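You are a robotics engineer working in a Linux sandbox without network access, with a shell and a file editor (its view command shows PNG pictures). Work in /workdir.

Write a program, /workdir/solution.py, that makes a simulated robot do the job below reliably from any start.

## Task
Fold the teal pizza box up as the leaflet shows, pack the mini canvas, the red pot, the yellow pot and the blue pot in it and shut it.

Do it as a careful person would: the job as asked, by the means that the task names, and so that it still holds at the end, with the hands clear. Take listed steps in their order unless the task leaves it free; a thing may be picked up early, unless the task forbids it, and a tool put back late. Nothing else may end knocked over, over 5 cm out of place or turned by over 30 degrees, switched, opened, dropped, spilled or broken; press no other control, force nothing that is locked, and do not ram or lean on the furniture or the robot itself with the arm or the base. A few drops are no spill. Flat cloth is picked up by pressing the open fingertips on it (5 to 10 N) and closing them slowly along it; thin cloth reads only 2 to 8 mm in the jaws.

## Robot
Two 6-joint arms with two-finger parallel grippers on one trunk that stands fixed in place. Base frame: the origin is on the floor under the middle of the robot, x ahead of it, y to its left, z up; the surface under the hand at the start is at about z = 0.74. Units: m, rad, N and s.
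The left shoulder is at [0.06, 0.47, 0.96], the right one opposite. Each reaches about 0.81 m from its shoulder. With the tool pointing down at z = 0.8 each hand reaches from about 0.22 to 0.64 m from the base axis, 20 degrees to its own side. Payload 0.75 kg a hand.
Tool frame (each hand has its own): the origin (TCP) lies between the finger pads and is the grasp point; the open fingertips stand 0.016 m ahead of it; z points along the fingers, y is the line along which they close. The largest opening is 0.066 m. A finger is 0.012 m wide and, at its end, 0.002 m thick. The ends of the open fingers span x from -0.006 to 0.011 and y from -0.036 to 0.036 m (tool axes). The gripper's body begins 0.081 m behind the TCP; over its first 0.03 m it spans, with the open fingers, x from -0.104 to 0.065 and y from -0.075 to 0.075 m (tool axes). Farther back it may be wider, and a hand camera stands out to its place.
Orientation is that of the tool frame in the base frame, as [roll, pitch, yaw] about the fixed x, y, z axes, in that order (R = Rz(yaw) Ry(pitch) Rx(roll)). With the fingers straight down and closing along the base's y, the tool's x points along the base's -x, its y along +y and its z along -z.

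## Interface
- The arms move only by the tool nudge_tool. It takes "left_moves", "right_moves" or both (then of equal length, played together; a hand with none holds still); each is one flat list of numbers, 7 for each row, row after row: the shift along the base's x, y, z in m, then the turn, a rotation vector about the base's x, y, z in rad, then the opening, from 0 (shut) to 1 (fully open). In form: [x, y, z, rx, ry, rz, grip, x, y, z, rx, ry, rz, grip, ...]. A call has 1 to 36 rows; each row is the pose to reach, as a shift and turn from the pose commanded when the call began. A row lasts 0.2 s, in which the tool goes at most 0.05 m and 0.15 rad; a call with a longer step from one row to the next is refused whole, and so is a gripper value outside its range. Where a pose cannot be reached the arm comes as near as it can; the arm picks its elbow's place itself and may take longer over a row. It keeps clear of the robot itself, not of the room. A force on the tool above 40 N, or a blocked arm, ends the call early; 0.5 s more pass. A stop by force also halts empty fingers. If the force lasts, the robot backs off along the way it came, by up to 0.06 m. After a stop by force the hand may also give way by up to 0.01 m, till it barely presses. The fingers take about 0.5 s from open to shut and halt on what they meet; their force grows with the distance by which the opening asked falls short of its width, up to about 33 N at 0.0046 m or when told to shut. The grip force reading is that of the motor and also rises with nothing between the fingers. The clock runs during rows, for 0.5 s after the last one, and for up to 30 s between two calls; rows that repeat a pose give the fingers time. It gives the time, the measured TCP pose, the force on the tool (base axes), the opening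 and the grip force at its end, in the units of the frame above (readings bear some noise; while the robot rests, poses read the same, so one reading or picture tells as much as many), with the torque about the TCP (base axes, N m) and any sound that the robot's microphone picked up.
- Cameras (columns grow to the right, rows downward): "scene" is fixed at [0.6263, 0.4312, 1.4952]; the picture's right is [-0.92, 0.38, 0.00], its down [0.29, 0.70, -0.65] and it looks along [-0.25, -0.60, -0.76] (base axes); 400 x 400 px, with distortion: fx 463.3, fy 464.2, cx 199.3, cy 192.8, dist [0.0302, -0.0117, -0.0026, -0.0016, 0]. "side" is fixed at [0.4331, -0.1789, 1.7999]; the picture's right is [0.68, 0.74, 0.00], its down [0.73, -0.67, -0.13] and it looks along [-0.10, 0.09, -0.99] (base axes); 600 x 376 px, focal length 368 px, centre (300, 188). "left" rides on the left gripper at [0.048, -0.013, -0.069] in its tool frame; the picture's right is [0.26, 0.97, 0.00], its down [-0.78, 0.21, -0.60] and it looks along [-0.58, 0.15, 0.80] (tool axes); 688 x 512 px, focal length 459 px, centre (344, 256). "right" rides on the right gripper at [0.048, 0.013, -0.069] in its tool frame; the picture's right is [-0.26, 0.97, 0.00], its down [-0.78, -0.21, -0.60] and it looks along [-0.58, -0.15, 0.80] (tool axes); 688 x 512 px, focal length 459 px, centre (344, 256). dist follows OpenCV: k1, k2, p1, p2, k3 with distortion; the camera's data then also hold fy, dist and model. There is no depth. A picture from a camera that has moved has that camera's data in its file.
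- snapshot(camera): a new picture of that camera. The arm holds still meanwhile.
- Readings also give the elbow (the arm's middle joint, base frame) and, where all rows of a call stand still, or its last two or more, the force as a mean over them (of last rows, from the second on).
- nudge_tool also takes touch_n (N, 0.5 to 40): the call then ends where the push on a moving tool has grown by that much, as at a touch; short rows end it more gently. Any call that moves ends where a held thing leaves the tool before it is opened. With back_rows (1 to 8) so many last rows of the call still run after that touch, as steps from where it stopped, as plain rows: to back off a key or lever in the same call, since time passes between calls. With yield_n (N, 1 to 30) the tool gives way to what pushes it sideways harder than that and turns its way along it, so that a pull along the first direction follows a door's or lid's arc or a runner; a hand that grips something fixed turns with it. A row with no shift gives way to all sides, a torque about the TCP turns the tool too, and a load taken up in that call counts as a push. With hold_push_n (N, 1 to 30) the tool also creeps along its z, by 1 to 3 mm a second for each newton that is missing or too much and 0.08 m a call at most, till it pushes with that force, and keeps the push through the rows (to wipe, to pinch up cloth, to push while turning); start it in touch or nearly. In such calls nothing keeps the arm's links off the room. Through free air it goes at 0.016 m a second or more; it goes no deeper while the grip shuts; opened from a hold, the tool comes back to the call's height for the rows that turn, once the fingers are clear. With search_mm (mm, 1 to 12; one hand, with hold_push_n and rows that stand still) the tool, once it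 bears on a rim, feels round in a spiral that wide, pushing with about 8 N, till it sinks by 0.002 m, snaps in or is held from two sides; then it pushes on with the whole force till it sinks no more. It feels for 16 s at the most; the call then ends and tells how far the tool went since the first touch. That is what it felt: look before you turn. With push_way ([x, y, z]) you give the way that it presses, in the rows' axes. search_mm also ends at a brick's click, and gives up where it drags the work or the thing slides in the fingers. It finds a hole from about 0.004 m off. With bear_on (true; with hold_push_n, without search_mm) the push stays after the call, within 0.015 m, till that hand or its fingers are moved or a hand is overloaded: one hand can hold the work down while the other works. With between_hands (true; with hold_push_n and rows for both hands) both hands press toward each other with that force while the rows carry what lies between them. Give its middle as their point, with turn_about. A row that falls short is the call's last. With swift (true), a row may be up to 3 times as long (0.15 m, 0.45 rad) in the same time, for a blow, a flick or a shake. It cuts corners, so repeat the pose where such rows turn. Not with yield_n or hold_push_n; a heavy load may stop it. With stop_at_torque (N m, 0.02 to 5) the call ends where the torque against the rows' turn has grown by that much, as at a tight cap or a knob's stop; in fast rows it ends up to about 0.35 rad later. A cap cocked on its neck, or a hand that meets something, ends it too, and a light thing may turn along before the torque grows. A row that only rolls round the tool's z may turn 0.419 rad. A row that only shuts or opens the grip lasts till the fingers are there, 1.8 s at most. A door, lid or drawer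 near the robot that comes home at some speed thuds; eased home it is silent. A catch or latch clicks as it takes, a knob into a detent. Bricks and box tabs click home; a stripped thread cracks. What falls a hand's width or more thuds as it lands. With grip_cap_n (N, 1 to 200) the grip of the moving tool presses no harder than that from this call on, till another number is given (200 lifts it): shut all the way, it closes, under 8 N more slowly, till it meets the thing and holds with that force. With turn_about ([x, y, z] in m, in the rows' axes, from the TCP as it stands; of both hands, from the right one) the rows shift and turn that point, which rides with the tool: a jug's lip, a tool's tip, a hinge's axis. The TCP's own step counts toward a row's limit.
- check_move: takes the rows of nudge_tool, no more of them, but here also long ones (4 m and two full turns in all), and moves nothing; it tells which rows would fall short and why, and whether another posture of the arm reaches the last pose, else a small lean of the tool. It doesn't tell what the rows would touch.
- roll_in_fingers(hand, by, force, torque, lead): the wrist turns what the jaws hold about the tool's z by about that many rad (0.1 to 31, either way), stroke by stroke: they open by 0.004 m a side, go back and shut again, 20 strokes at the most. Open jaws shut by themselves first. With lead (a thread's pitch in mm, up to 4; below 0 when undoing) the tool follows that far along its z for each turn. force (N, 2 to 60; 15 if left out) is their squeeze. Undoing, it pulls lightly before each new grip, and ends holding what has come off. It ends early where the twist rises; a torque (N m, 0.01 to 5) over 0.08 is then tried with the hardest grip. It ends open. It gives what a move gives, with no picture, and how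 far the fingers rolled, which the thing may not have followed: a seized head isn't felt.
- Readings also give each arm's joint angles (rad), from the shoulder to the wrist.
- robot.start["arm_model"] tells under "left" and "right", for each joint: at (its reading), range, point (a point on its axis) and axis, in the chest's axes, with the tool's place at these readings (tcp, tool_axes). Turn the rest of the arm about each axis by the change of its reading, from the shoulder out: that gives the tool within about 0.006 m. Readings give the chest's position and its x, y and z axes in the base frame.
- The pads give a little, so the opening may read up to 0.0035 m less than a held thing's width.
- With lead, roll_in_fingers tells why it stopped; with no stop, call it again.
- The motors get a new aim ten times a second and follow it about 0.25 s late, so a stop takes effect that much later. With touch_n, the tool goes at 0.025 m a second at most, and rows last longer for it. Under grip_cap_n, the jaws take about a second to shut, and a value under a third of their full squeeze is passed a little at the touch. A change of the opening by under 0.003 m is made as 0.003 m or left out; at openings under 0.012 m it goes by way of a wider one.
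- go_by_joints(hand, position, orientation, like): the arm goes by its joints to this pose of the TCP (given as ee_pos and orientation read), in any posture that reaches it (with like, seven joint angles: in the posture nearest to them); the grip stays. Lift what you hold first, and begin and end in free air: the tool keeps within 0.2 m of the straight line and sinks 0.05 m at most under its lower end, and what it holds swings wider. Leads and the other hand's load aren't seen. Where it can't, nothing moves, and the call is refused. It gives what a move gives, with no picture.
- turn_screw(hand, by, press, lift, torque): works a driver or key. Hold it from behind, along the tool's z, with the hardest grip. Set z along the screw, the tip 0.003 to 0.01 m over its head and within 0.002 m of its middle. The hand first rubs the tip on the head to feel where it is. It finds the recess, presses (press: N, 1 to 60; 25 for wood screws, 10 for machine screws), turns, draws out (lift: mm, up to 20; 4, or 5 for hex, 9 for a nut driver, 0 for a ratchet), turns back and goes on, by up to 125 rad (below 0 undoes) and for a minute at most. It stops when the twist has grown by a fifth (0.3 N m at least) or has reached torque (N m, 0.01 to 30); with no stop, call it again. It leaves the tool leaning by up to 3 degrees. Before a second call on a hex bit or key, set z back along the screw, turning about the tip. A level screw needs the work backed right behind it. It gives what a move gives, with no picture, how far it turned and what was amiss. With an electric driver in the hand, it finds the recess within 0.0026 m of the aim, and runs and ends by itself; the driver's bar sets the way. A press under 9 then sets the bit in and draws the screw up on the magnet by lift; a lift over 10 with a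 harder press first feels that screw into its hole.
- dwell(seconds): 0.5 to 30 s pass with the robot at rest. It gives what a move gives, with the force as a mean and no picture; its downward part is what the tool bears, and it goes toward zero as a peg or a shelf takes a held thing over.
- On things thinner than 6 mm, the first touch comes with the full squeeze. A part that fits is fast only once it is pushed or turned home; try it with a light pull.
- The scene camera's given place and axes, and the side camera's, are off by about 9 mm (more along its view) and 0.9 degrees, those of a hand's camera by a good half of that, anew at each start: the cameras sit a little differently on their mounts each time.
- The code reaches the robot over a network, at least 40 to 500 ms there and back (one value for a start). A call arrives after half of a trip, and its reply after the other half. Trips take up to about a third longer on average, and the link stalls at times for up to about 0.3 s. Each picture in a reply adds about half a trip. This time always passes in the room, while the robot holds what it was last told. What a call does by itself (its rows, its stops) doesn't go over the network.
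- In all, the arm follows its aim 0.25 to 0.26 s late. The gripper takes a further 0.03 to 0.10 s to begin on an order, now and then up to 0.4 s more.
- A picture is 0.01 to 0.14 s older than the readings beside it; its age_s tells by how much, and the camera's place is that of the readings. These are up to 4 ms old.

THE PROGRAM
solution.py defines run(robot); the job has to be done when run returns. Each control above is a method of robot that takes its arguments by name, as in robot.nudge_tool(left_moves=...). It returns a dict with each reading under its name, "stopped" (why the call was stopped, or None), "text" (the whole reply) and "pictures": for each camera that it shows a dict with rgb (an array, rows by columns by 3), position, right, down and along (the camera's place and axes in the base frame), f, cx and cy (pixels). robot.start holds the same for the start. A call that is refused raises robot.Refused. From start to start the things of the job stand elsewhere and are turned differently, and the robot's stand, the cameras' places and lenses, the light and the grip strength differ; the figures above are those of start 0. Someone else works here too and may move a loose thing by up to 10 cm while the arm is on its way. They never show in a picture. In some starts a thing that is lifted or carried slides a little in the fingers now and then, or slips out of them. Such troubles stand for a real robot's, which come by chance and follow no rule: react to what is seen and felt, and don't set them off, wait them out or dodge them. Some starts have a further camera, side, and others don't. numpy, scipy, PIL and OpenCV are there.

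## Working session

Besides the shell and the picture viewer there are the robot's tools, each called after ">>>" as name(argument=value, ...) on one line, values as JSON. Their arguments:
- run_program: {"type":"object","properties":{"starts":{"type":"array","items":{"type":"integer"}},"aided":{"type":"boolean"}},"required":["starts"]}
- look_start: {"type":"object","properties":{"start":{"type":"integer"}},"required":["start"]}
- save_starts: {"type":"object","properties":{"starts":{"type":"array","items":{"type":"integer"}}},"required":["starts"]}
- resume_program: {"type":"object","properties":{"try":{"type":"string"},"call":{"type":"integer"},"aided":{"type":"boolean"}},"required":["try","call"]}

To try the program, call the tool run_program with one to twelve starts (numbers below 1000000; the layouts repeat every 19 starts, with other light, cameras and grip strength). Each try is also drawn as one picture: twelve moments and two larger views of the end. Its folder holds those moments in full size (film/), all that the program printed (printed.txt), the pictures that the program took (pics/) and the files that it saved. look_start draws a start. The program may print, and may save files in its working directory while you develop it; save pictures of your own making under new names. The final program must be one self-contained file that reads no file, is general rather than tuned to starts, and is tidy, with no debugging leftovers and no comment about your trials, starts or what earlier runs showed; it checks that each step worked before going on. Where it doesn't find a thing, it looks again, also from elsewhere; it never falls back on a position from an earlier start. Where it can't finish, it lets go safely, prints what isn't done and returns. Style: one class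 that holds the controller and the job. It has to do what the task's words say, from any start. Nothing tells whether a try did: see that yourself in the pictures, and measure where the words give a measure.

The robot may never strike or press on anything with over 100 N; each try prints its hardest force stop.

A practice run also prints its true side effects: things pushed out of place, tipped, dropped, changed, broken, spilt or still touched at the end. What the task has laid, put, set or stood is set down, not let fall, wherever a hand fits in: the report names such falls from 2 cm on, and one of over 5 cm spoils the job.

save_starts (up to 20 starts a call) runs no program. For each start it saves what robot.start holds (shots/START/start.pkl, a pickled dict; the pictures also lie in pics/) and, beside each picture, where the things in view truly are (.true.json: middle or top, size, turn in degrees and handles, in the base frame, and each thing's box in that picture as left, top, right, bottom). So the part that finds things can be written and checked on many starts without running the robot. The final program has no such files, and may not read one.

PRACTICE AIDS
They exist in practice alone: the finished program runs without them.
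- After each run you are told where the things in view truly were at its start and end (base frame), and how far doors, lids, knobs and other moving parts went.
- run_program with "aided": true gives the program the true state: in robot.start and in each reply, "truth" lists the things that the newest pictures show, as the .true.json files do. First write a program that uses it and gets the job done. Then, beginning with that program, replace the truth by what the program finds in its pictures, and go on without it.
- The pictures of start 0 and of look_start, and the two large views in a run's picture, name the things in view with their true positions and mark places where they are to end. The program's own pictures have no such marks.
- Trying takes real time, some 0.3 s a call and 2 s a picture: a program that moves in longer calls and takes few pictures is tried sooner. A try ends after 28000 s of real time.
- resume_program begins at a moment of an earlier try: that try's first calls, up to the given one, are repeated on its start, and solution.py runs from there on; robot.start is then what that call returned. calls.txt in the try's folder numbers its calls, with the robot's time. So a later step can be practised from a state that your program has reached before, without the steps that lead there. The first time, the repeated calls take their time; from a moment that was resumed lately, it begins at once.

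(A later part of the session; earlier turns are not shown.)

```bash
cd /workdir && cat src/g_end.py jd.py
```

```text
    # --------------------------------------------------------------------------- packing

    def plan_packing(self, name):
        """The most upright way for the left hand to take a thing and set it in its berth."""
        berth = carry(box_pose(self.mean), (*BERTHS[name], 2 * HALF_CARD))
        for lean in range(0, 26, 5):
            grasp = self.grasp('left', name, lean)
            for look in (90, 105) if grasp is not None else ():
                motion = self.delivery(name, grasp, berth, self.box_place()[2] + look)
                if self.reaches('left', motion @ grasp, shift(OVER_WALL * Z) @ motion @ grasp,
                                shift(OVER_WALL * Z) @ grasp):
                    return grasp, motion
        return None

    def packed(self, name):
        """Whether a thing lies in the box, clear of where the wings and the flap will go."""
        points = carry(np.linalg.inv(box_pose(self.mean)) @ self.places[name], THINGS[name].points)
        return abs(points[:, :2]).max() < 76

    def pack(self, name):
        if self.arms['left'].busy:
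            self.carry_box(FOR_PACKING)
            self.drop_front()
            self.inspect(('right', 0, 120, -120, 190), ('left', 0, -40, 130, 150), ('left', 0, 0, 90, 100))
        for _ in range(4):
            self.locate(name)
            if self.packed(name):
                return
            plan = self.plan_packing(name)
            if plan:
                self.transfer('left', name, *plan, OVER_WALL)
            else:
                self.set_aside(name, self.box_points(), 630)
        raise Setback(f'the {name} is not in the box')

    def shut(self):
        """Push the lid over with the right hand while a left finger tucks the flap in."""
        def left(y, height, force=(0, 0, 0)):
            return self.at((0, y, height), tool(180, 45, 270), 0, force=force)

        def right(angle, reach, lean, room=0, push=0):
            wall = about(END_HINGE * Y + HALF_CARD * Z, X, min(angle, 90))
            lid = wall @ about((END_HINGE + WALL) * Y + HALF_CARD * Z, X, max(angle - 90, 0))
            point = carry(lid, (0, END_HINGE + WALL + reach, HALF_CARD - 2 - room))
            return self.finger_at(point, tool(180, lean, 90), -Y, np.interp(angle, (95, 130), (OPEN, 0)),
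                                  force=push * lid[:3, 2])

        self.take_box()
        self.carry_box(FOR_LID)
        self.drop_front()
        self.inspect(('right', 0, 150, -120, 200), ('left', 0, -60, 130, 140))
        self.park('right')
        self.glide('left', left(-84, 85))
        self.move('left', left(-84, 60), left(-84, 54, -8 * Z), step=8)
        self.arms['left'].busy = True
        self.glide('right', right(40, 260, 45))
        self.move('right', right(20, 230, 58), right(20, 162, 58))
        for way in ((45, 158, 58), (70, 150, 50), (90, 130, 38), (110, 100, 30), (130, 85, 25), (145, 80, 25), (158, 80, 25)):
            self.move('right', right(*way, push=1), step=12)
        self.move('left', left(-100, 62), left(-105, 92))
        self.move('left', left(-68, 98, 2 * Y), step=8)
        self.move_both({'left': [left(-76, 62, 2 * Y)], 'right': [right(170, 80, 25, push=2)]}, step=6)
        self.move('left', left(-110, 66), left(-140, 100))
        self.move('right', right(180, 80, 25, push=10), step=5, wait=2)
        self.pause(7)
        self.move('right', right(180, 80, 25, room=2), right(180, 80, 25, room=60), step=10)
        self.arms['left'].busy = False
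        self.expect({'back wall': 89, 'lid': 92, 'flap': 86}, 3)
        self.disturb(5, 2)
        self.inspect(('right', 0, 0, -120, 180), ('left', 0, -40, 110, 150))
        if abs(self.angle('back wall') + self.angle('lid') - 181) > 5:
            raise Setback('the lid is not shut')

    # --------------------------------------------------------------------------- the job

    def let_go(self):
        """Set down what the hands hold, open them and take them away."""
        for hand in sorted(SIDE, key=lambda hand: self.arms[hand].busy):
            arm = self.arms[hand]
            moves = [lambda: self.move(hand, arm.unload, step=12)] if arm.unload else []
            moves += [lambda: self.move(hand, Aim(self.tip(hand), min(self.width(hand) + 16, OPEN)), wait=2),
                      lambda: self.move(hand, Aim(self.goal(hand) @ shift(-45 * Z)), step=15),
                      lambda: self.park(hand)]
            for move in moves:
                with suppress(Setback):
                    move()
            arm.busy, arm.unload = False, None
        self.assume(LEVEL, (TABLE, 0, 0), (0.3, 0.1, 0.1))

    def steps(self):
        yield 'finding the blank', self.find_blank
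        for hand in ('right', 'left'):
            yield f'sighting the {hand} arm', partial(self.calibrate, hand)
        yield 'finding the things', self.find_things
        yield 'making room', self.clear_workplace
        yield 'raising the sides', self.fold_sides
        yield 'turning the front ears in', self.fold_front_ears
        yield 'locking the front wall', self.fold_front_wall
        yield 'turning the back ears in', self.fold_back_ears
        yield 'raising the lid', self.raise_lid
        yield 'folding the wings', self.fold_wings
        yield 'folding the flap', self.fold_flap
        for name in THINGS:
            yield f'packing the {name}', partial(self.pack, name)
        yield 'shutting the box', self.shut

    def attempt(self, step):
        """Do a step; after a setback let go and try again. Gives the last setback if it fails."""
        for _ in range(4):
            try:
                return step()
            except Setback as setback:
                trouble = setback
                self.let_go()
                self.disturb(8, 4)
        return trouble

    def run(self):
        steps = list(self.steps())
        for done, (title, step) in enumerate(steps):
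            trouble = self.attempt(step)
            if trouble:
                print(f'Stopped at {title}: {trouble}. Not done: {", ".join(name for name, _ in steps[done:])}.')
                return
        for hand in SIDE:
            with suppress(Setback):
                self.park(hand)
        print('The box is folded, packed and shut.')


def run(robot):
    PizzaBoxJob(robot).run()
import sys,pickle,copy,time,glob,traceback
from job import *
import job,ut
SH={'right side':'Rs','left side':'Ls','right front ear':'Rfe','left front ear':'Lfe','right back ear':'Rbe','left back ear':'Lbe','front wall':'fw','wall top':'top','inner wall':'iw','back wall':'bw','lid':'lid','right wing':'Rw','left wing':'Lw','flap':'flap'}
def tname(n): return n.replace('teal pizza box ','').replace('lid wing','wing').replace('lid flap','flap')
class Dev(PizzaBoxJob):
    def __init__(s,robot,state=None):
        s.t0=time.time(); s.n=0; s.tr={}; s.fresh={}; s.views=[]; s.states={}; s.logf=open('log.txt','w',buffering=1); s.title=''; s.fails=[]
        super().__init__(robot)
        if state:
            S=pickle.load(open(glob.glob(f'/workdir/runs/{state[0]:03d}_start{state[1]}/states.pkl')[0],'rb')); s.__dict__.update(S[state[2]])
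        s.upd(robot.start)
    def log(s,*a): print(s.n,*a,file=s.logf)
    def upd(s,r):
        if r.get('truth'): s.fresh={tname(t['name']):t for t in r['truth']}; s.tr.update(s.fresh)
    def call(s,control,**k):
        r=super().call(control,**k); s.n+=1; s.upd(r)
        x=[l[:150] for l in r['text'].split('\n') if 'reach' in l or 'heard' in l or 'short' in l]
        if r.get('stopped') or x: s.log('!!',r.get('stopped'),x)
        return r
    def tb(s):
        t=s.tr.get('teal pizza box')
        return t and np.r_[np.array(t['centre'][:2])*1000,t['yaw'],t['tilt']]
    def truth(s):
        t=s.tb()
        if t is None: return ''
        return f"| {t[0]:.0f},{t[1]:.0f},{t[2]%360:.0f}"+(f' t{t[3]:.0f}' if t[3]>1 else '')+' '+' '.join(f"{v}={s.tr[k]['now']:.0f}" for k,v in SH.items() if k in s.fresh and abs(s.tr[k]['now'])>1.5)
    def err(s):
        t=s.tb()
        if t is None: return ''
        e=s.box_place()-t[:3]
        return f"e({e[0]:.0f},{e[1]:.0f},{wrap(e[2]):.1f},t{s.mean[BOX][3]-t[3]:.0f}) "+' '.join(f"{v}{s.angle(k)-s.tr[k]['now']:+.0f}" for k,v in SH.items() if k in s.fresh and abs(s.angle(k)-s.tr[k]['now'])>3.5)
    def move_both(s,ways,**k):
        try: super().move_both(ways,**k)
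        finally:
            f=sys._getframe(1); f=f.f_back if f.f_code.co_name=='move' else f; I=np.linalg.inv(s.frame); s.keep()
            s.log(f'  m {f.f_code.co_name}:{f.f_lineno}',*(f"{h[0]}{(I@s.tip(h))[:3,3].round().astype(int)} e{(I[:3,:3]@(s.tip(h)-s.goal(h))[:3,3]).round().astype(int)} o{s.width(h):.1f}/{s.squeeze(h):.0f}" for h in ways),s.truth())
    def absorb(s,v):
        r=super().absorb(v); s.log(f'  v {len(s.views)-1} {v.camera} {r:.0f}',s.err()); return r
    def spot(s,v,name,near=None):
        r=super().spot(v,name,near)
        if name in s.tr and (near is not None or r[0]>1): s.log(f'  s {len(s.views)-1} {v.camera} {name} {"near" if near is not None else ""} {r[0]:.1f}',(r[1][:2,3]-np.array(s.tr[name]['centre'][:2])*1000).round())
        return r
    def view(s,camera,reply=None):
        v=super().view(camera,reply); v.n=s.n; p=dict(v.picture)
        s.views.append(dict(camera=camera,jpg=cv2.imencode('.png',p.pop('rgb'))[1],picture=p,joints=getattr(v,'joints',None),opening=getattr(v,'opening',None),truth=copy.deepcopy(s.tr),fresh=list(s.fresh),n=s.n,mean=s.mean.copy(),cov=s.cov.copy(),title=s.title))
        return v
    def keep(s): s.states[s.n]=copy.deepcopy({k:v for k,v in s.__dict__.items() if k not in('robot','views','states','reading','logf','fresh','arms','tr','outlooks','t0')}|dict(arms={h:SimpleNamespace(**dict(vars(a),backdrop=-1.0)) for h,a in s.arms.items()},tr={k:v for k,v in s.tr.items() if k in THINGS or k=='teal pizza box'}))
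    def dump(s): pickle.dump(s.views,open('views.pkl','wb')); pickle.dump(s.states,open('states.pkl','wb'))
    def go(s,first=0,last=99,tries=4):
        try:
            for k,(title,step) in list(enumerate(s.steps()))[first:last+1]:
                s.title=title; n=[0]
                def wrapped():
                    n[0]+=1
                    if n[0]>tries: raise KeyboardInterrupt
                    try: step()
                    except Setback as e:
                        tb=traceback.extract_tb(e.__traceback__); s.log('SETBACK',e,[f'{f.name}:{f.lineno}' for f in tb[1:] if 'job' in f.filename],s.truth()); s.fails.append(f'{k}:{s.n}:{str(e)[:50]}'); raise
                t=s.attempt(wrapped); s.keep(); s.log(f'STEP {k} {title} t={s.reading["clock"]:.0f} wall={time.time()-s.t0:.0f} cpu={time.process_time():.0f}',s.truth(),s.err())
                if t: print('FAILED',k,end=' '); break
            else:
                for h in SIDE: s.park(h)
        except KeyboardInterrupt: print('FAILED',k,end=' ')
        except Exception: print(traceback.format_exc()[-500:])
        finally: s.dump(); print(s.fails,s.truth())
def load(run,st='*'):
    V=pickle.load(open(glob.glob(f'/workdir/runs/{run:03d}_start{st}/views.pkl')[0],'rb'))
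    for v in V: v['picture']['rgb']=cv2.imdecode(v.pop('jpg'),1)
    return V
class Off(PizzaBoxJob):
    "offline replay"
    def __init__(s):
        class R: start=ut.start(17)
        super().__init__(R)
    def mk(s,d):
        v=SimpleNamespace(camera=d['camera'],picture=d['picture'],teal=tealness(d['picture']['rgb']),card=tealness(d['picture']['rgb'],4),joints=d['joints'],opening=d['opening']); s.mask_robot(v); return v
    def draw(s,v,g=.7):
        im=(255*(v.picture['rgb']/255)**g).astype(np.uint8); pn,e=s.visible_edges(v,s.mean)
        for u in project(v.picture,on_panels(s.panels_in_camera(v,s.mean),pn,e[0])): cv2.circle(im,tuple(np.int32(u*8).tolist()),12,(255,255,0),-1,shift=3)
        if v.camera in SIDE:
            for k in(-1,1): cv2.polylines(im,[np.int32(project(v.picture,carry(s.tip_in_camera(v,s.mean),finger_outline(v.opening,k))))],False,(255,0,255))
        return im
def truebox(T):
    b=ut.boxpose({('teal pizza box '+k if 'teal' not in k else k).replace(' flap',' lid flap'):t for k,t in T.items()}); return np.array([b[0]*1000,b[1]*1000,np.degrees(b[2])])
```

>>> run_program(starts=[93,76,90,89,80,86], aided=true)

```text
start 93: the program ran to its end; ended at 636 s after 352 calls; force stops 0; side effects: none; picture: runs/066_start93/film.png
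truly, at the start (base frame, m): teal pizza box middle [0.408, -0.032, 0.741], turned 177.0 degrees; mini canvas middle [0.551, 0.341, 0.749], turned -136.0 degrees; teal pizza box inside top [0.408, -0.034, 0.743], turned 177.0 degrees; red pot middle [0.433, 0.311, 0.75], turned -96.0 degrees; yellow pot middle [0.379, 0.222, 0.75], turned -60.0 degrees; blue pot middle [0.285, 0.218, 0.75], turned -122.0 degrees; teal pizza box right side middle [0.296, -0.026, 0.741], turned to 0.0 degrees (shut 90.0, open 0.0); teal pizza box right front ear middle [0.303, 0.091, 0.741], turned to -0.0 degrees (shut 90.0, open 0.0); teal pizza box right back ear middle [0.289, -0.142, 0.741], turned to 0.0 degrees (shut 90.0, open 0.0); teal pizza box front wall middle [0.415, 0.085, 0.741], turned to -0.0 degrees (shut 90.0, open 0.0); teal pizza box back wall middle [0.401, -0.15, 0.741], turned to -0.0 degrees (shut 90.0, open 0.0); teal pizza box wall top middle [0.416, 0.113, 0.741], turned to -0.0 degrees (shut 90.0, open 0.0); teal pizza box inner wall middle [0.418, 0.142, 0.741], turned to 0.0 degrees (shut 90.0, open 0.0); teal pizza box left side middle [0.52, -0.039, 0.741], turned to 0.0 degrees (shut 90.0, open 0.0); teal pizza box right lid wing middle [0.292, -0.259, 0.741], turned to 0.0 degrees (shut 90.0, open 0.0); teal pizza box left front ear middle [0.527, 0.078, 0.741], turned to -0.0 degrees (shut 90.0, open 0.0)
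truly, at the end (base frame, m): teal pizza box middle [0.375, -0.041, 0.741], turned 178.0 degrees; mini canvas middle [0.551, 0.341, 0.749], turned -136.0 degrees; teal pizza box inside top [0.375, -0.042, 0.743], turned 178.0 degrees; red pot middle [0.433, 0.311, 0.75], turned -96.0 degrees; yellow pot middle [0.379, 0.222, 0.75], turned -60.0 degrees; blue pot middle [0.285, 0.218, 0.75], turned -122.0 degrees; teal pizza box right back ear middle [0.28, -0.154, 0.767], turned to -7.4 degrees (shut 90.0, open 0.0); teal pizza box lid middle [0.368, -0.27, 0.742], turned to -0.0 degrees (shut 90.0, open 0.0); teal pizza box right lid wing middle [0.266, -0.27, 0.742], turned to 0.2 degrees (shut 90.0, open 0.0); teal pizza box inner wall middle [0.378, 0.065, 0.807], turned to 37.0 degrees (shut 90.0, open 0.0); teal pizza box wall top middle [0.379, 0.082, 0.785], turned to 44.6 degrees (shut 90.0, open 0.0); teal pizza box back wall middle [0.372, -0.158, 0.741], turned to 0.0 degrees (shut 90.0, open 0.0); teal pizza box left back ear middle [0.464, -0.16, 0.767], turned to -8.5 degrees (shut 90.0, open 0.0); teal pizza box lid flap middle [0.365, -0.377, 0.741], turned to 0.0 degrees (shut 90.0, open 0.0); teal pizza box left lid wing middle [0.47, -0.276, 0.742], turned to 0.3 degrees (shut 90.0, open 0.0); teal pizza box right front ear middle [0.319, 0.05, 0.769], turned to 88.1 degrees (shut 90.0, open 0.0)
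truly, parts that move: teal pizza box right side turns from 90 (shut) to 0 (open) degrees: 0 at the start, 0 to 145.2 on the way, 86.1 at the end; teal pizza box right front ear turns from 90 (shut) to 0 (open) degrees: -0 at the start, -20.2 to 149.3 on the way, 88.1 at the end; teal pizza box right back ear turns from 90 (shut) to 0 (open) degrees: 0 at the start, -20.6 to 0.3 on the way, -7.4 at the end; teal pizza box front wall turns from 90 (shut) to 0 (open) degrees: -0 at the start, -0.1 to 90.8 on the way, 51.5 at the end; teal pizza box back wall turns from 90 (shut) to 0 (open) degrees: -0 at the start, -0.1 to 0.9 on the way, 0 at the end; teal pizza box wall top turns from 90 (shut) to 0 (open) degrees: -0 at the start, -0.4 to 97.4 on the way, 44.6 at the end; teal pizza box inner wall turns from 90 (shut) to 0 (open) degrees: 0 at the start, 0 to 69.3 on the way, 37 at the end; teal pizza box left side turns from 90 (shut) to 0 (open) degrees: 0 at the start, 0 to 146.2 on the way, 86.6 at the end
FAILED 7 ['7:308:the front wall is not in the jaws', '7:344:the front wall is not in the jaws'] | 375,-41,178 Rfe=88 Rbe=-7 Lbe=-8 top=45 iw=37

start 76: the program ran to its end; ended at 735 s after 411 calls; force stops 0; side effects: none; picture: runs/066_start76/film.png
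truly, at the start (base frame, m): teal pizza box middle [0.285, -0.173, 0.741], turned 147.0 degrees; mini canvas middle [0.594, -0.101, 0.749], turned 26.0 degrees; teal pizza box inside top [0.284, -0.175, 0.743], turned 147.0 degrees; red pot middle [0.593, 0.11, 0.75], turned -42.0 degrees; yellow pot middle [0.407, 0.128, 0.75], turned 27.0 degrees; blue pot middle [0.509, 0.05, 0.75], turned -168.0 degrees; teal pizza box left side middle [0.378, -0.235, 0.741], turned to 0.0 degrees (shut 90.0, open 0.0); teal pizza box left front ear middle [0.443, -0.137, 0.741], turned to -0.0 degrees (shut 90.0, open 0.0); teal pizza box left back ear middle [0.314, -0.332, 0.741], turned to 0.0 degrees (shut 90.0, open 0.0); leaflet middle [0.645, -0.4, 0.873], turned -126.0 degrees; teal pizza box front wall middle [0.349, -0.075, 0.741], turned to -0.0 degrees (shut 90.0, open 0.0); teal pizza box right front ear middle [0.256, -0.013, 0.741], turned to -0.0 degrees (shut 90.0, open 0.0); teal pizza box inner wall middle [0.381, -0.027, 0.741], turned to 0.0 degrees (shut 90.0, open 0.0); teal pizza box back wall middle [0.22, -0.271, 0.741], turned to -0.0 degrees (shut 90.0, open 0.0); teal pizza box wall top middle [0.365, -0.051, 0.741], turned to -0.0 degrees (shut 90.0, open 0.0); teal pizza box left lid wing middle [0.242, -0.424, 0.741], turned to 0.0 degrees (shut 90.0, open 0.0)
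truly, at the end (base frame, m): teal pizza box middle [0.376, -0.039, 0.741], turned 178.0 degrees; mini canvas middle [0.62, -0.085, 0.749], turned -56.0 degrees; teal pizza box inside top [0.376, -0.041, 0.743], turned 178.0 degrees; red pot middle [0.593, 0.11, 0.75], turned -42.0 degrees; yellow pot middle [0.529, 0.174, 0.75], turned 39.0 degrees; blue pot middle [0.602, 0.189, 0.75], turned -152.0 degrees; teal pizza box right back ear middle [0.282, -0.152, 0.767], turned to -1.7 degrees (shut 90.0, open 0.0); teal pizza box lid middle [0.367, -0.268, 0.741], turned to -0.0 degrees (shut 90.0, open 0.0); teal pizza box inner wall middle [0.381, 0.067, 0.807], turned to 35.2 degrees (shut 90.0, open 0.0); teal pizza box right lid wing middle [0.265, -0.267, 0.742], turned to 0.2 degrees (shut 90.0, open 0.0); teal pizza box wall top middle [0.382, 0.084, 0.785], turned to 44.8 degrees (shut 90.0, open 0.0); teal pizza box back wall middle [0.372, -0.156, 0.741], turned to -0.0 degrees (shut 90.0, open 0.0); teal pizza box left back ear middle [0.464, -0.159, 0.767], turned to -9.0 degrees (shut 90.0, open 0.0); teal pizza box lid flap middle [0.363, -0.376, 0.742], turned to 0.0 degrees (shut 90.0, open 0.0); teal pizza box right front ear middle [0.321, 0.053, 0.769], turned to 86.9 degrees (shut 90.0, open 0.0); teal pizza box front wall middle [0.381, 0.068, 0.762], turned to 51.4 degrees (shut 90.0, open 0.0)
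truly, parts that move: teal pizza box left side turns from 90 (shut) to 0 (open) degrees: 0 at the start, 0 to 146.4 on the way, 86.7 at the end; teal pizza box left front ear turns from 90 (shut) to 0 (open) degrees: -0 at the start, -23.3 to 148.2 on the way, 87.5 at the end; teal pizza box left back ear turns from 90 (shut) to 0 (open) degrees: 0 at the start, -23.6 to 0.1 on the way, -9 at the end; teal pizza box front wall turns from 90 (shut) to 0 (open) degrees: -0 at the start, -0.1 to 90.9 on the way, 51.4 at the end; teal pizza box right front ear turns from 90 (shut) to 0 (open) degrees: -0 at the start, -14.8 to 149.2 on the way, 86.9 at the end; teal pizza box inner wall turns from 90 (shut) to 0 (open) degrees: 0 at the start, -0.4 to 66.7 on the way, 35.2 at the end; teal pizza box back wall turns from 90 (shut) to 0 (open) degrees: -0 at the start, -0.2 to 1.1 on the way, -0 at the end; teal pizza box wall top turns from 90 (shut) to 0 (open) degrees: -0 at the start, -0.4 to 98.1 on the way, 44.8 at the end
FAILED 7 ['7:367:the front wall is not in the jaws', '7:403:the front wall is not in the jaws'] | 376,-39,178 Rs=85 Rfe=87 Lfe=88 Lbe=-9 fw=51 top=45 iw=35

start 90: the program ran to its end; ended at 762 s after 409 calls; force stops 0; side effects: none; picture: runs/066_start90/film.png
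truly, at the start (base frame, m): teal pizza box middle [0.379, -0.131, 0.741], turned 19.0 degrees; mini canvas middle [0.456, 0.225, 0.749], turned -20.0 degrees; teal pizza box inside top [0.378, -0.129, 0.743], turned 19.0 degrees; red pot middle [0.549, 0.231, 0.75], turned 43.0 degrees; yellow pot middle [0.248, 0.323, 0.75], turned 73.0 degrees; blue pot middle [0.368, 0.413, 0.75], turned -41.0 degrees; teal pizza box back wall middle [0.341, -0.02, 0.741], turned to -0.0 degrees (shut 90.0, open 0.0); teal pizza box left back ear middle [0.235, -0.057, 0.741], turned to 0.0 degrees (shut 90.0, open 0.0); teal pizza box right back ear middle [0.447, 0.016, 0.741], turned to 0.0 degrees (shut 90.0, open 0.0); teal pizza box left side middle [0.273, -0.167, 0.741], turned to 0.0 degrees (shut 90.0, open 0.0); teal pizza box lid middle [0.305, 0.086, 0.741], turned to 0.0 degrees (shut 90.0, open 0.0); teal pizza box right side middle [0.485, -0.095, 0.741], turned to 0.0 degrees (shut 90.0, open 0.0); teal pizza box left lid wing middle [0.207, 0.056, 0.741], turned to 0.0 degrees (shut 90.0, open 0.0); teal pizza box right lid wing middle [0.4, 0.122, 0.741], turned to 0.0 degrees (shut 90.0, open 0.0); teal pizza box front wall middle [0.417, -0.242, 0.741], turned to -0.0 degrees (shut 90.0, open 0.0); teal pizza box left front ear middle [0.311, -0.278, 0.741], turned to -0.0 degrees (shut 90.0, open 0.0)
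truly, at the end (base frame, m): teal pizza box middle [0.369, -0.035, 0.741], turned 178.0 degrees; mini canvas middle [0.456, 0.225, 0.749], turned -20.0 degrees; teal pizza box inside top [0.369, -0.036, 0.743], turned 178.0 degrees; red pot middle [0.549, 0.231, 0.75], turned 43.0 degrees; yellow pot middle [0.248, 0.323, 0.75], turned 73.0 degrees; blue pot middle [0.368, 0.413, 0.75], turned -41.0 degrees; teal pizza box lid middle [0.361, -0.264, 0.742], turned to -0.1 degrees (shut 90.0, open 0.0); teal pizza box right lid wing middle [0.259, -0.264, 0.742], turned to 0.2 degrees (shut 90.0, open 0.0); teal pizza box right back ear middle [0.271, -0.147, 0.767], turned to -12.6 degrees (shut 90.0, open 0.0); teal pizza box lid flap middle [0.358, -0.371, 0.741], turned to 0.0 degrees (shut 90.0, open 0.0); teal pizza box inner wall middle [0.372, 0.072, 0.807], turned to 37.2 degrees (shut 90.0, open 0.0); teal pizza box back wall middle [0.365, -0.152, 0.742], turned to 0.1 degrees (shut 90.0, open 0.0); teal pizza box wall top middle [0.373, 0.089, 0.785], turned to 43.9 degrees (shut 90.0, open 0.0); teal pizza box left lid wing middle [0.463, -0.27, 0.742], turned to 0.6 degrees (shut 90.0, open 0.0); teal pizza box left back ear middle [0.457, -0.154, 0.767], turned to -8.7 degrees (shut 90.0, open 0.0); teal pizza box front wall middle [0.372, 0.073, 0.761], turned to 51.1 degrees (shut 90.0, open 0.0)
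truly, parts that move: teal pizza box back wall turns from 90 (shut) to 0 (open) degrees: -0 at the start, -0.1 to 1.6 on the way, 0.1 at the end; teal pizza box left back ear turns from 90 (shut) to 0 (open) degrees: 0 at the start, -23.1 to 0.6 on the way, -8.7 at the end; teal pizza box right back ear turns from 90 (shut) to 0 (open) degrees: 0 at the start, -28.4 to 0.6 on the way, -12.6 at the end; teal pizza box left side turns from 90 (shut) to 0 (open) degrees: 0 at the start, 0 to 146.2 on the way, 86.3 at the end; teal pizza box lid turns from 90 (shut) to 0 (open) degrees: 0 at the start, -0.3 to 0.3 on the way, -0.1 at the end; teal pizza box right side turns from 90 (shut) to 0 (open) degrees: 0 at the start, 0 to 148.3 on the way, 88 at the end; teal pizza box left lid wing turns from 90 (shut) to 0 (open) degrees: 0 at the start, 0 to 0.6 on the way, 0.6 at the end; teal pizza box right lid wing turns from 90 (shut) to 0 (open) degrees: 0 at the start, 0 to 0.3 on the way, 0.2 at the end
FAILED 7 ['7:366:the front wall is not in the jaws', '7:401:the front wall is not in the jaws'] | 369,-35,178 Rbe=-13 Lbe=-9 fw=51 top=44 iw=37

start 89: the program ran to its end; ended at 720 s after 412 calls; force stops 0; side effects: none; picture: runs/066_start89/film.png
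truly, at the start (base frame, m): teal pizza box middle [0.341, -0.256, 0.741], turned 145.0 degrees; mini canvas middle [0.643, 0.084, 0.749], turned 134.0 degrees; teal pizza box inside top [0.34, -0.257, 0.743], turned 145.0 degrees; red pot middle [0.501, 0.175, 0.75], turned -83.0 degrees; yellow pot middle [0.508, -0.071, 0.75], turned 121.0 degrees; blue pot middle [0.55, -0.001, 0.75], turned 14.0 degrees; teal pizza box left side middle [0.433, -0.32, 0.741], turned to 0.0 degrees (shut 90.0, open 0.0); teal pizza box front wall middle [0.408, -0.159, 0.741], turned to -0.0 degrees (shut 90.0, open 0.0); teal pizza box left front ear middle [0.5, -0.223, 0.741], turned to -0.0 degrees (shut 90.0, open 0.0); teal pizza box wall top middle [0.424, -0.136, 0.741], turned to -0.0 degrees (shut 90.0, open 0.0); teal pizza box right side middle [0.249, -0.192, 0.741], turned to 0.0 degrees (shut 90.0, open 0.0); teal pizza box inner wall middle [0.44, -0.112, 0.741], turned to 0.0 degrees (shut 90.0, open 0.0); teal pizza box back wall middle [0.274, -0.352, 0.741], turned to -0.0 degrees (shut 90.0, open 0.0); teal pizza box left back ear middle [0.366, -0.416, 0.741], turned to 0.0 degrees (shut 90.0, open 0.0); teal pizza box right front ear middle [0.316, -0.095, 0.741], turned to -0.0 degrees (shut 90.0, open 0.0); leaflet middle [0.584, -0.426, 0.873], turned -133.0 degrees
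truly, at the end (base frame, m): teal pizza box middle [0.37, -0.04, 0.741], turned 179.0 degrees; mini canvas middle [0.643, 0.084, 0.749], turned 134.0 degrees; teal pizza box inside top [0.37, -0.042, 0.743], turned 179.0 degrees; red pot middle [0.526, 0.177, 0.75], turned -81.0 degrees; yellow pot middle [0.571, 0.115, 0.75], turned 136.0 degrees; blue pot middle [0.602, 0.174, 0.75], turned 30.0 degrees; teal pizza box right back ear middle [0.276, -0.155, 0.767], turned to -10.5 degrees (shut 90.0, open 0.0); teal pizza box lid middle [0.368, -0.269, 0.741], turned to -0.0 degrees (shut 90.0, open 0.0); teal pizza box right lid wing middle [0.266, -0.272, 0.742], turned to 0.2 degrees (shut 90.0, open 0.0); teal pizza box inner wall middle [0.371, 0.065, 0.805], turned to 42.6 degrees (shut 90.0, open 0.0); teal pizza box wall top middle [0.371, 0.084, 0.784], turned to 44.2 degrees (shut 90.0, open 0.0); teal pizza box back wall middle [0.369, -0.157, 0.741], turned to 0.0 degrees (shut 90.0, open 0.0); teal pizza box left back ear middle [0.461, -0.157, 0.767], turned to -7.4 degrees (shut 90.0, open 0.0); teal pizza box lid flap middle [0.367, -0.377, 0.742], turned to 0.1 degrees (shut 90.0, open 0.0); teal pizza box left lid wing middle [0.47, -0.273, 0.742], turned to 0.3 degrees (shut 90.0, open 0.0); teal pizza box front wall middle [0.371, 0.068, 0.761], turned to 50.2 degrees (shut 90.0, open 0.0)
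truly, parts that move: teal pizza box left side turns from 90 (shut) to 0 (open) degrees: 0 at the start, 0 to 145.5 on the way, 86.2 at the end; teal pizza box front wall turns from 90 (shut) to 0 (open) degrees: -0 at the start, -0.1 to 90.7 on the way, 50.2 at the end; teal pizza box left front ear turns from 90 (shut) to 0 (open) degrees: -0 at the start, -21 to 148.4 on the way, 87.6 at the end; teal pizza box wall top turns from 90 (shut) to 0 (open) degrees: -0 at the start, -0.5 to 97.3 on the way, 44.2 at the end; teal pizza box right side turns from 90 (shut) to 0 (open) degrees: 0 at the start, 0 to 147 on the way, 87.2 at the end; teal pizza box inner wall turns from 90 (shut) to 0 (open) degrees: 0 at the start, 0 to 79.4 on the way, 42.6 at the end; teal pizza box back wall turns from 90 (shut) to 0 (open) degrees: -0 at the start, -0.1 to 0.9 on the way, 0 at the end; teal pizza box left back ear turns from 90 (shut) to 0 (open) degrees: 0 at the start, -21.3 to 0.1 on the way, -7.4 at the end
FAILED 7 ['7:368:the front wall is not in the jaws', '7:404:the front wall is not in the jaws'] | 370,-40,179 Rbe=-10 Lbe=-7 fw=50 top=44 iw=43

start 80: the program ran to its end; ended at 588 s after 338 calls; force stops 1, the hardest at 40 N; side effects: none; picture: runs/066_start80/film.png
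truly, at the start (base frame, m): teal pizza box middle [0.495, -0.113, 0.741], turned 179.0 degrees; mini canvas middle [0.603, 0.3, 0.749], turned -88.0 degrees; teal pizza box inside top [0.495, -0.115, 0.743], turned 179.0 degrees; red pot middle [0.546, 0.208, 0.75], turned 152.0 degrees; yellow pot middle [0.446, 0.249, 0.75], turned 116.0 degrees; blue pot middle [0.395, 0.387, 0.75], turned 5.0 degrees; teal pizza box right side middle [0.383, -0.111, 0.741], turned to 0.0 degrees (shut 90.0, open 0.0); teal pizza box right front ear middle [0.386, 0.006, 0.741], turned to -0.0 degrees (shut 90.0, open 0.0); teal pizza box right back ear middle [0.381, -0.228, 0.741], turned to 0.0 degrees (shut 90.0, open 0.0); teal pizza box front wall middle [0.498, 0.004, 0.741], turned to -0.0 degrees (shut 90.0, open 0.0); teal pizza box wall top middle [0.498, 0.033, 0.741], turned to -0.0 degrees (shut 90.0, open 0.0); teal pizza box back wall middle [0.493, -0.23, 0.741], turned to -0.0 degrees (shut 90.0, open 0.0); teal pizza box inner wall middle [0.499, 0.061, 0.741], turned to 0.0 degrees (shut 90.0, open 0.0); teal pizza box right lid wing middle [0.389, -0.344, 0.741], turned to 0.0 degrees (shut 90.0, open 0.0); teal pizza box left side middle [0.608, -0.115, 0.741], turned to 0.0 degrees (shut 90.0, open 0.0); teal pizza box left front ear middle [0.61, 0.002, 0.741], turned to -0.0 degrees (shut 90.0, open 0.0)
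truly, at the end (base frame, m): teal pizza box middle [0.396, -0.086, 0.741], turned 167.0 degrees; mini canvas middle [0.603, 0.3, 0.749], turned -88.0 degrees; teal pizza box inside top [0.395, -0.088, 0.743], turned 167.0 degrees; red pot middle [0.546, 0.208, 0.75], turned 152.0 degrees; yellow pot middle [0.446, 0.249, 0.75], turned 116.0 degrees; blue pot middle [0.395, 0.387, 0.75], turned 5.0 degrees; teal pizza box right back ear middle [0.271, -0.178, 0.762], turned to 0.3 degrees (shut 90.0, open 0.0); teal pizza box lid middle [0.345, -0.31, 0.741], turned to -0.0 degrees (shut 90.0, open 0.0); teal pizza box right lid wing middle [0.245, -0.291, 0.742], turned to 0.1 degrees (shut 90.0, open 0.0); teal pizza box back wall middle [0.37, -0.201, 0.741], turned to -0.0 degrees (shut 90.0, open 0.0); teal pizza box left back ear middle [0.465, -0.222, 0.765], turned to 0.1 degrees (shut 90.0, open 0.0); teal pizza box left lid wing middle [0.444, -0.336, 0.742], turned to 0.1 degrees (shut 90.0, open 0.0); teal pizza box lid flap middle [0.321, -0.415, 0.742], turned to 0.0 degrees (shut 90.0, open 0.0); teal pizza box right side middle [0.297, -0.064, 0.762], turned to 54.2 degrees (shut 90.0, open 0.0); teal pizza box right front ear middle [0.323, 0.051, 0.762], turned to 0.1 degrees (shut 90.0, open 0.0); teal pizza box left side middle [0.491, -0.108, 0.765], turned to 64.8 degrees (shut 90.0, open 0.0)
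truly, parts that move: teal pizza box right side turns from 90 (shut) to 0 (open) degrees: 0 at the start, 0 to 98.1 on the way, 54.2 at the end; teal pizza box right front ear turns from 90 (shut) to 0 (open) degrees: -0 at the start, -0 to 0.2 on the way, 0.1 at the end; teal pizza box right back ear turns from 90 (shut) to 0 (open) degrees: 0 at the start, 0 to 0.5 on the way, 0.3 at the end; teal pizza box front wall turns from 90 (shut) to 0 (open) degrees: -0 at the start, -0 to 1 on the way, 0.2 at the end; teal pizza box wall top turns from 90 (shut) to 0 (open) degrees: -0 at the start, -0.2 to -0 on the way, -0.1 at the end; teal pizza box back wall turns from 90 (shut) to 0 (open) degrees: -0 at the start, -0 to 0.4 on the way, -0 at the end; teal pizza box inner wall turns from 90 (shut) to 0 (open) degrees: 0 at the start, 0 to 0.2 on the way, 0 at the end; teal pizza box right lid wing turns from 90 (shut) to 0 (open) degrees: 0 at the start, 0 to 0.1 on the way, 0.1 at the end
FAILED 5 ['5:209:stopped in row 2 (right hand): the force on the to', '5:330:the right side does not come up'] | 396,-86,167 Rs=54 Ls=65

start 86: the program ran to its end; ended at 507 s after 263 calls; force stops 0; side effects: none; picture: runs/066_start86/film.png
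truly, at the start (base frame, m): teal pizza box middle [0.311, -0.148, 0.741], turned 113.0 degrees; mini canvas middle [0.627, 0.188, 0.749], turned -86.0 degrees; teal pizza box inside top [0.31, -0.149, 0.743], turned 113.0 degrees; red pot middle [0.498, 0.257, 0.75], turned -38.0 degrees; yellow pot middle [0.311, 0.074, 0.75], turned 130.0 degrees; blue pot middle [0.467, 0.076, 0.75], turned -54.0 degrees; teal pizza box front wall middle [0.419, -0.102, 0.741], turned to -0.0 degrees (shut 90.0, open 0.0); teal pizza box right side middle [0.267, -0.045, 0.741], turned to 0.0 degrees (shut 90.0, open 0.0); teal pizza box wall top middle [0.446, -0.091, 0.741], turned to -0.0 degrees (shut 90.0, open 0.0); teal pizza box right front ear middle [0.375, 0.001, 0.741], turned to -0.0 degrees (shut 90.0, open 0.0); teal pizza box left side middle [0.355, -0.251, 0.741], turned to 0.0 degrees (shut 90.0, open 0.0); teal pizza box back wall middle [0.203, -0.194, 0.741], turned to -0.0 degrees (shut 90.0, open 0.0); teal pizza box inner wall middle [0.472, -0.079, 0.741], turned to 0.0 degrees (shut 90.0, open 0.0); teal pizza box left front ear middle [0.463, -0.205, 0.741], turned to -0.0 degrees (shut 90.0, open 0.0); teal pizza box right back ear middle [0.16, -0.091, 0.741], turned to 0.0 degrees (shut 90.0, open 0.0); teal pizza box left back ear middle [0.248, -0.297, 0.741], turned to 0.0 degrees (shut 90.0, open 0.0)
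truly, at the end (base frame, m): teal pizza box middle [0.395, -0.059, 0.741], turned 162.0 degrees; mini canvas middle [0.627, 0.188, 0.749], turned -86.0 degrees; teal pizza box inside top [0.395, -0.06, 0.743], turned 162.0 degrees; red pot middle [0.498, 0.257, 0.75], turned -38.0 degrees; yellow pot middle [0.523, 0.17, 0.75], turned 155.0 degrees; blue pot middle [0.566, 0.114, 0.75], turned -44.0 degrees; teal pizza box lid middle [0.326, -0.277, 0.742], turned to -0.1 degrees (shut 90.0, open 0.0); teal pizza box right lid wing middle [0.228, -0.25, 0.742], turned to 0.1 degrees (shut 90.0, open 0.0); teal pizza box back wall middle [0.36, -0.17, 0.742], turned to 0.1 degrees (shut 90.0, open 0.0); teal pizza box lid flap middle [0.293, -0.38, 0.742], turned to 0.0 degrees (shut 90.0, open 0.0); teal pizza box left lid wing middle [0.422, -0.311, 0.742], turned to 0.1 degrees (shut 90.0, open 0.0); teal pizza box right back ear middle [0.253, -0.136, 0.742], turned to 0.1 degrees (shut 90.0, open 0.0); teal pizza box left back ear middle [0.467, -0.204, 0.742], turned to 0.2 degrees (shut 90.0, open 0.0); teal pizza box right front ear middle [0.324, 0.087, 0.742], turned to 0.3 degrees (shut 90.0, open 0.0); teal pizza box inner wall middle [0.448, 0.108, 0.742], turned to 0.0 degrees (shut 90.0, open 0.0); teal pizza box wall top middle [0.439, 0.081, 0.742], turned to -0.1 degrees (shut 90.0, open 0.0)
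truly, parts that move: teal pizza box front wall turns from 90 (shut) to 0 (open) degrees: -0 at the start, -0.1 to 0.4 on the way, 0.3 at the end; teal pizza box right side turns from 90 (shut) to 0 (open) degrees: 0 at the start, 0 to 0.3 on the way, 0.2 at the end; teal pizza box wall top turns from 90 (shut) to 0 (open) degrees: -0 at the start, -0.1 to -0 on the way, -0.1 at the end; teal pizza box right front ear turns from 90 (shut) to 0 (open) degrees: -0 at the start, -0 to 0.3 on the way, 0.3 at the end; teal pizza box left side turns from 90 (shut) to 0 (open) degrees: 0 at the start, -0.1 to 14.5 on the way, 0.2 at the end; teal pizza box back wall turns from 90 (shut) to 0 (open) degrees: -0 at the start, -0 to 0.2 on the way, 0.1 at the end; teal pizza box inner wall turns from 90 (shut) to 0 (open) degrees: 0 at the start, 0 to 0.2 on the way, 0 at the end; teal pizza box left front ear turns from 90 (shut) to 0 (open) degrees: -0 at the start, -0 to 0.3 on the way, 0.3 at the end
FAILED 5 ['5:187:the left side does not come up', '5:255:the left side does not come up'] | 395,-59,162
```

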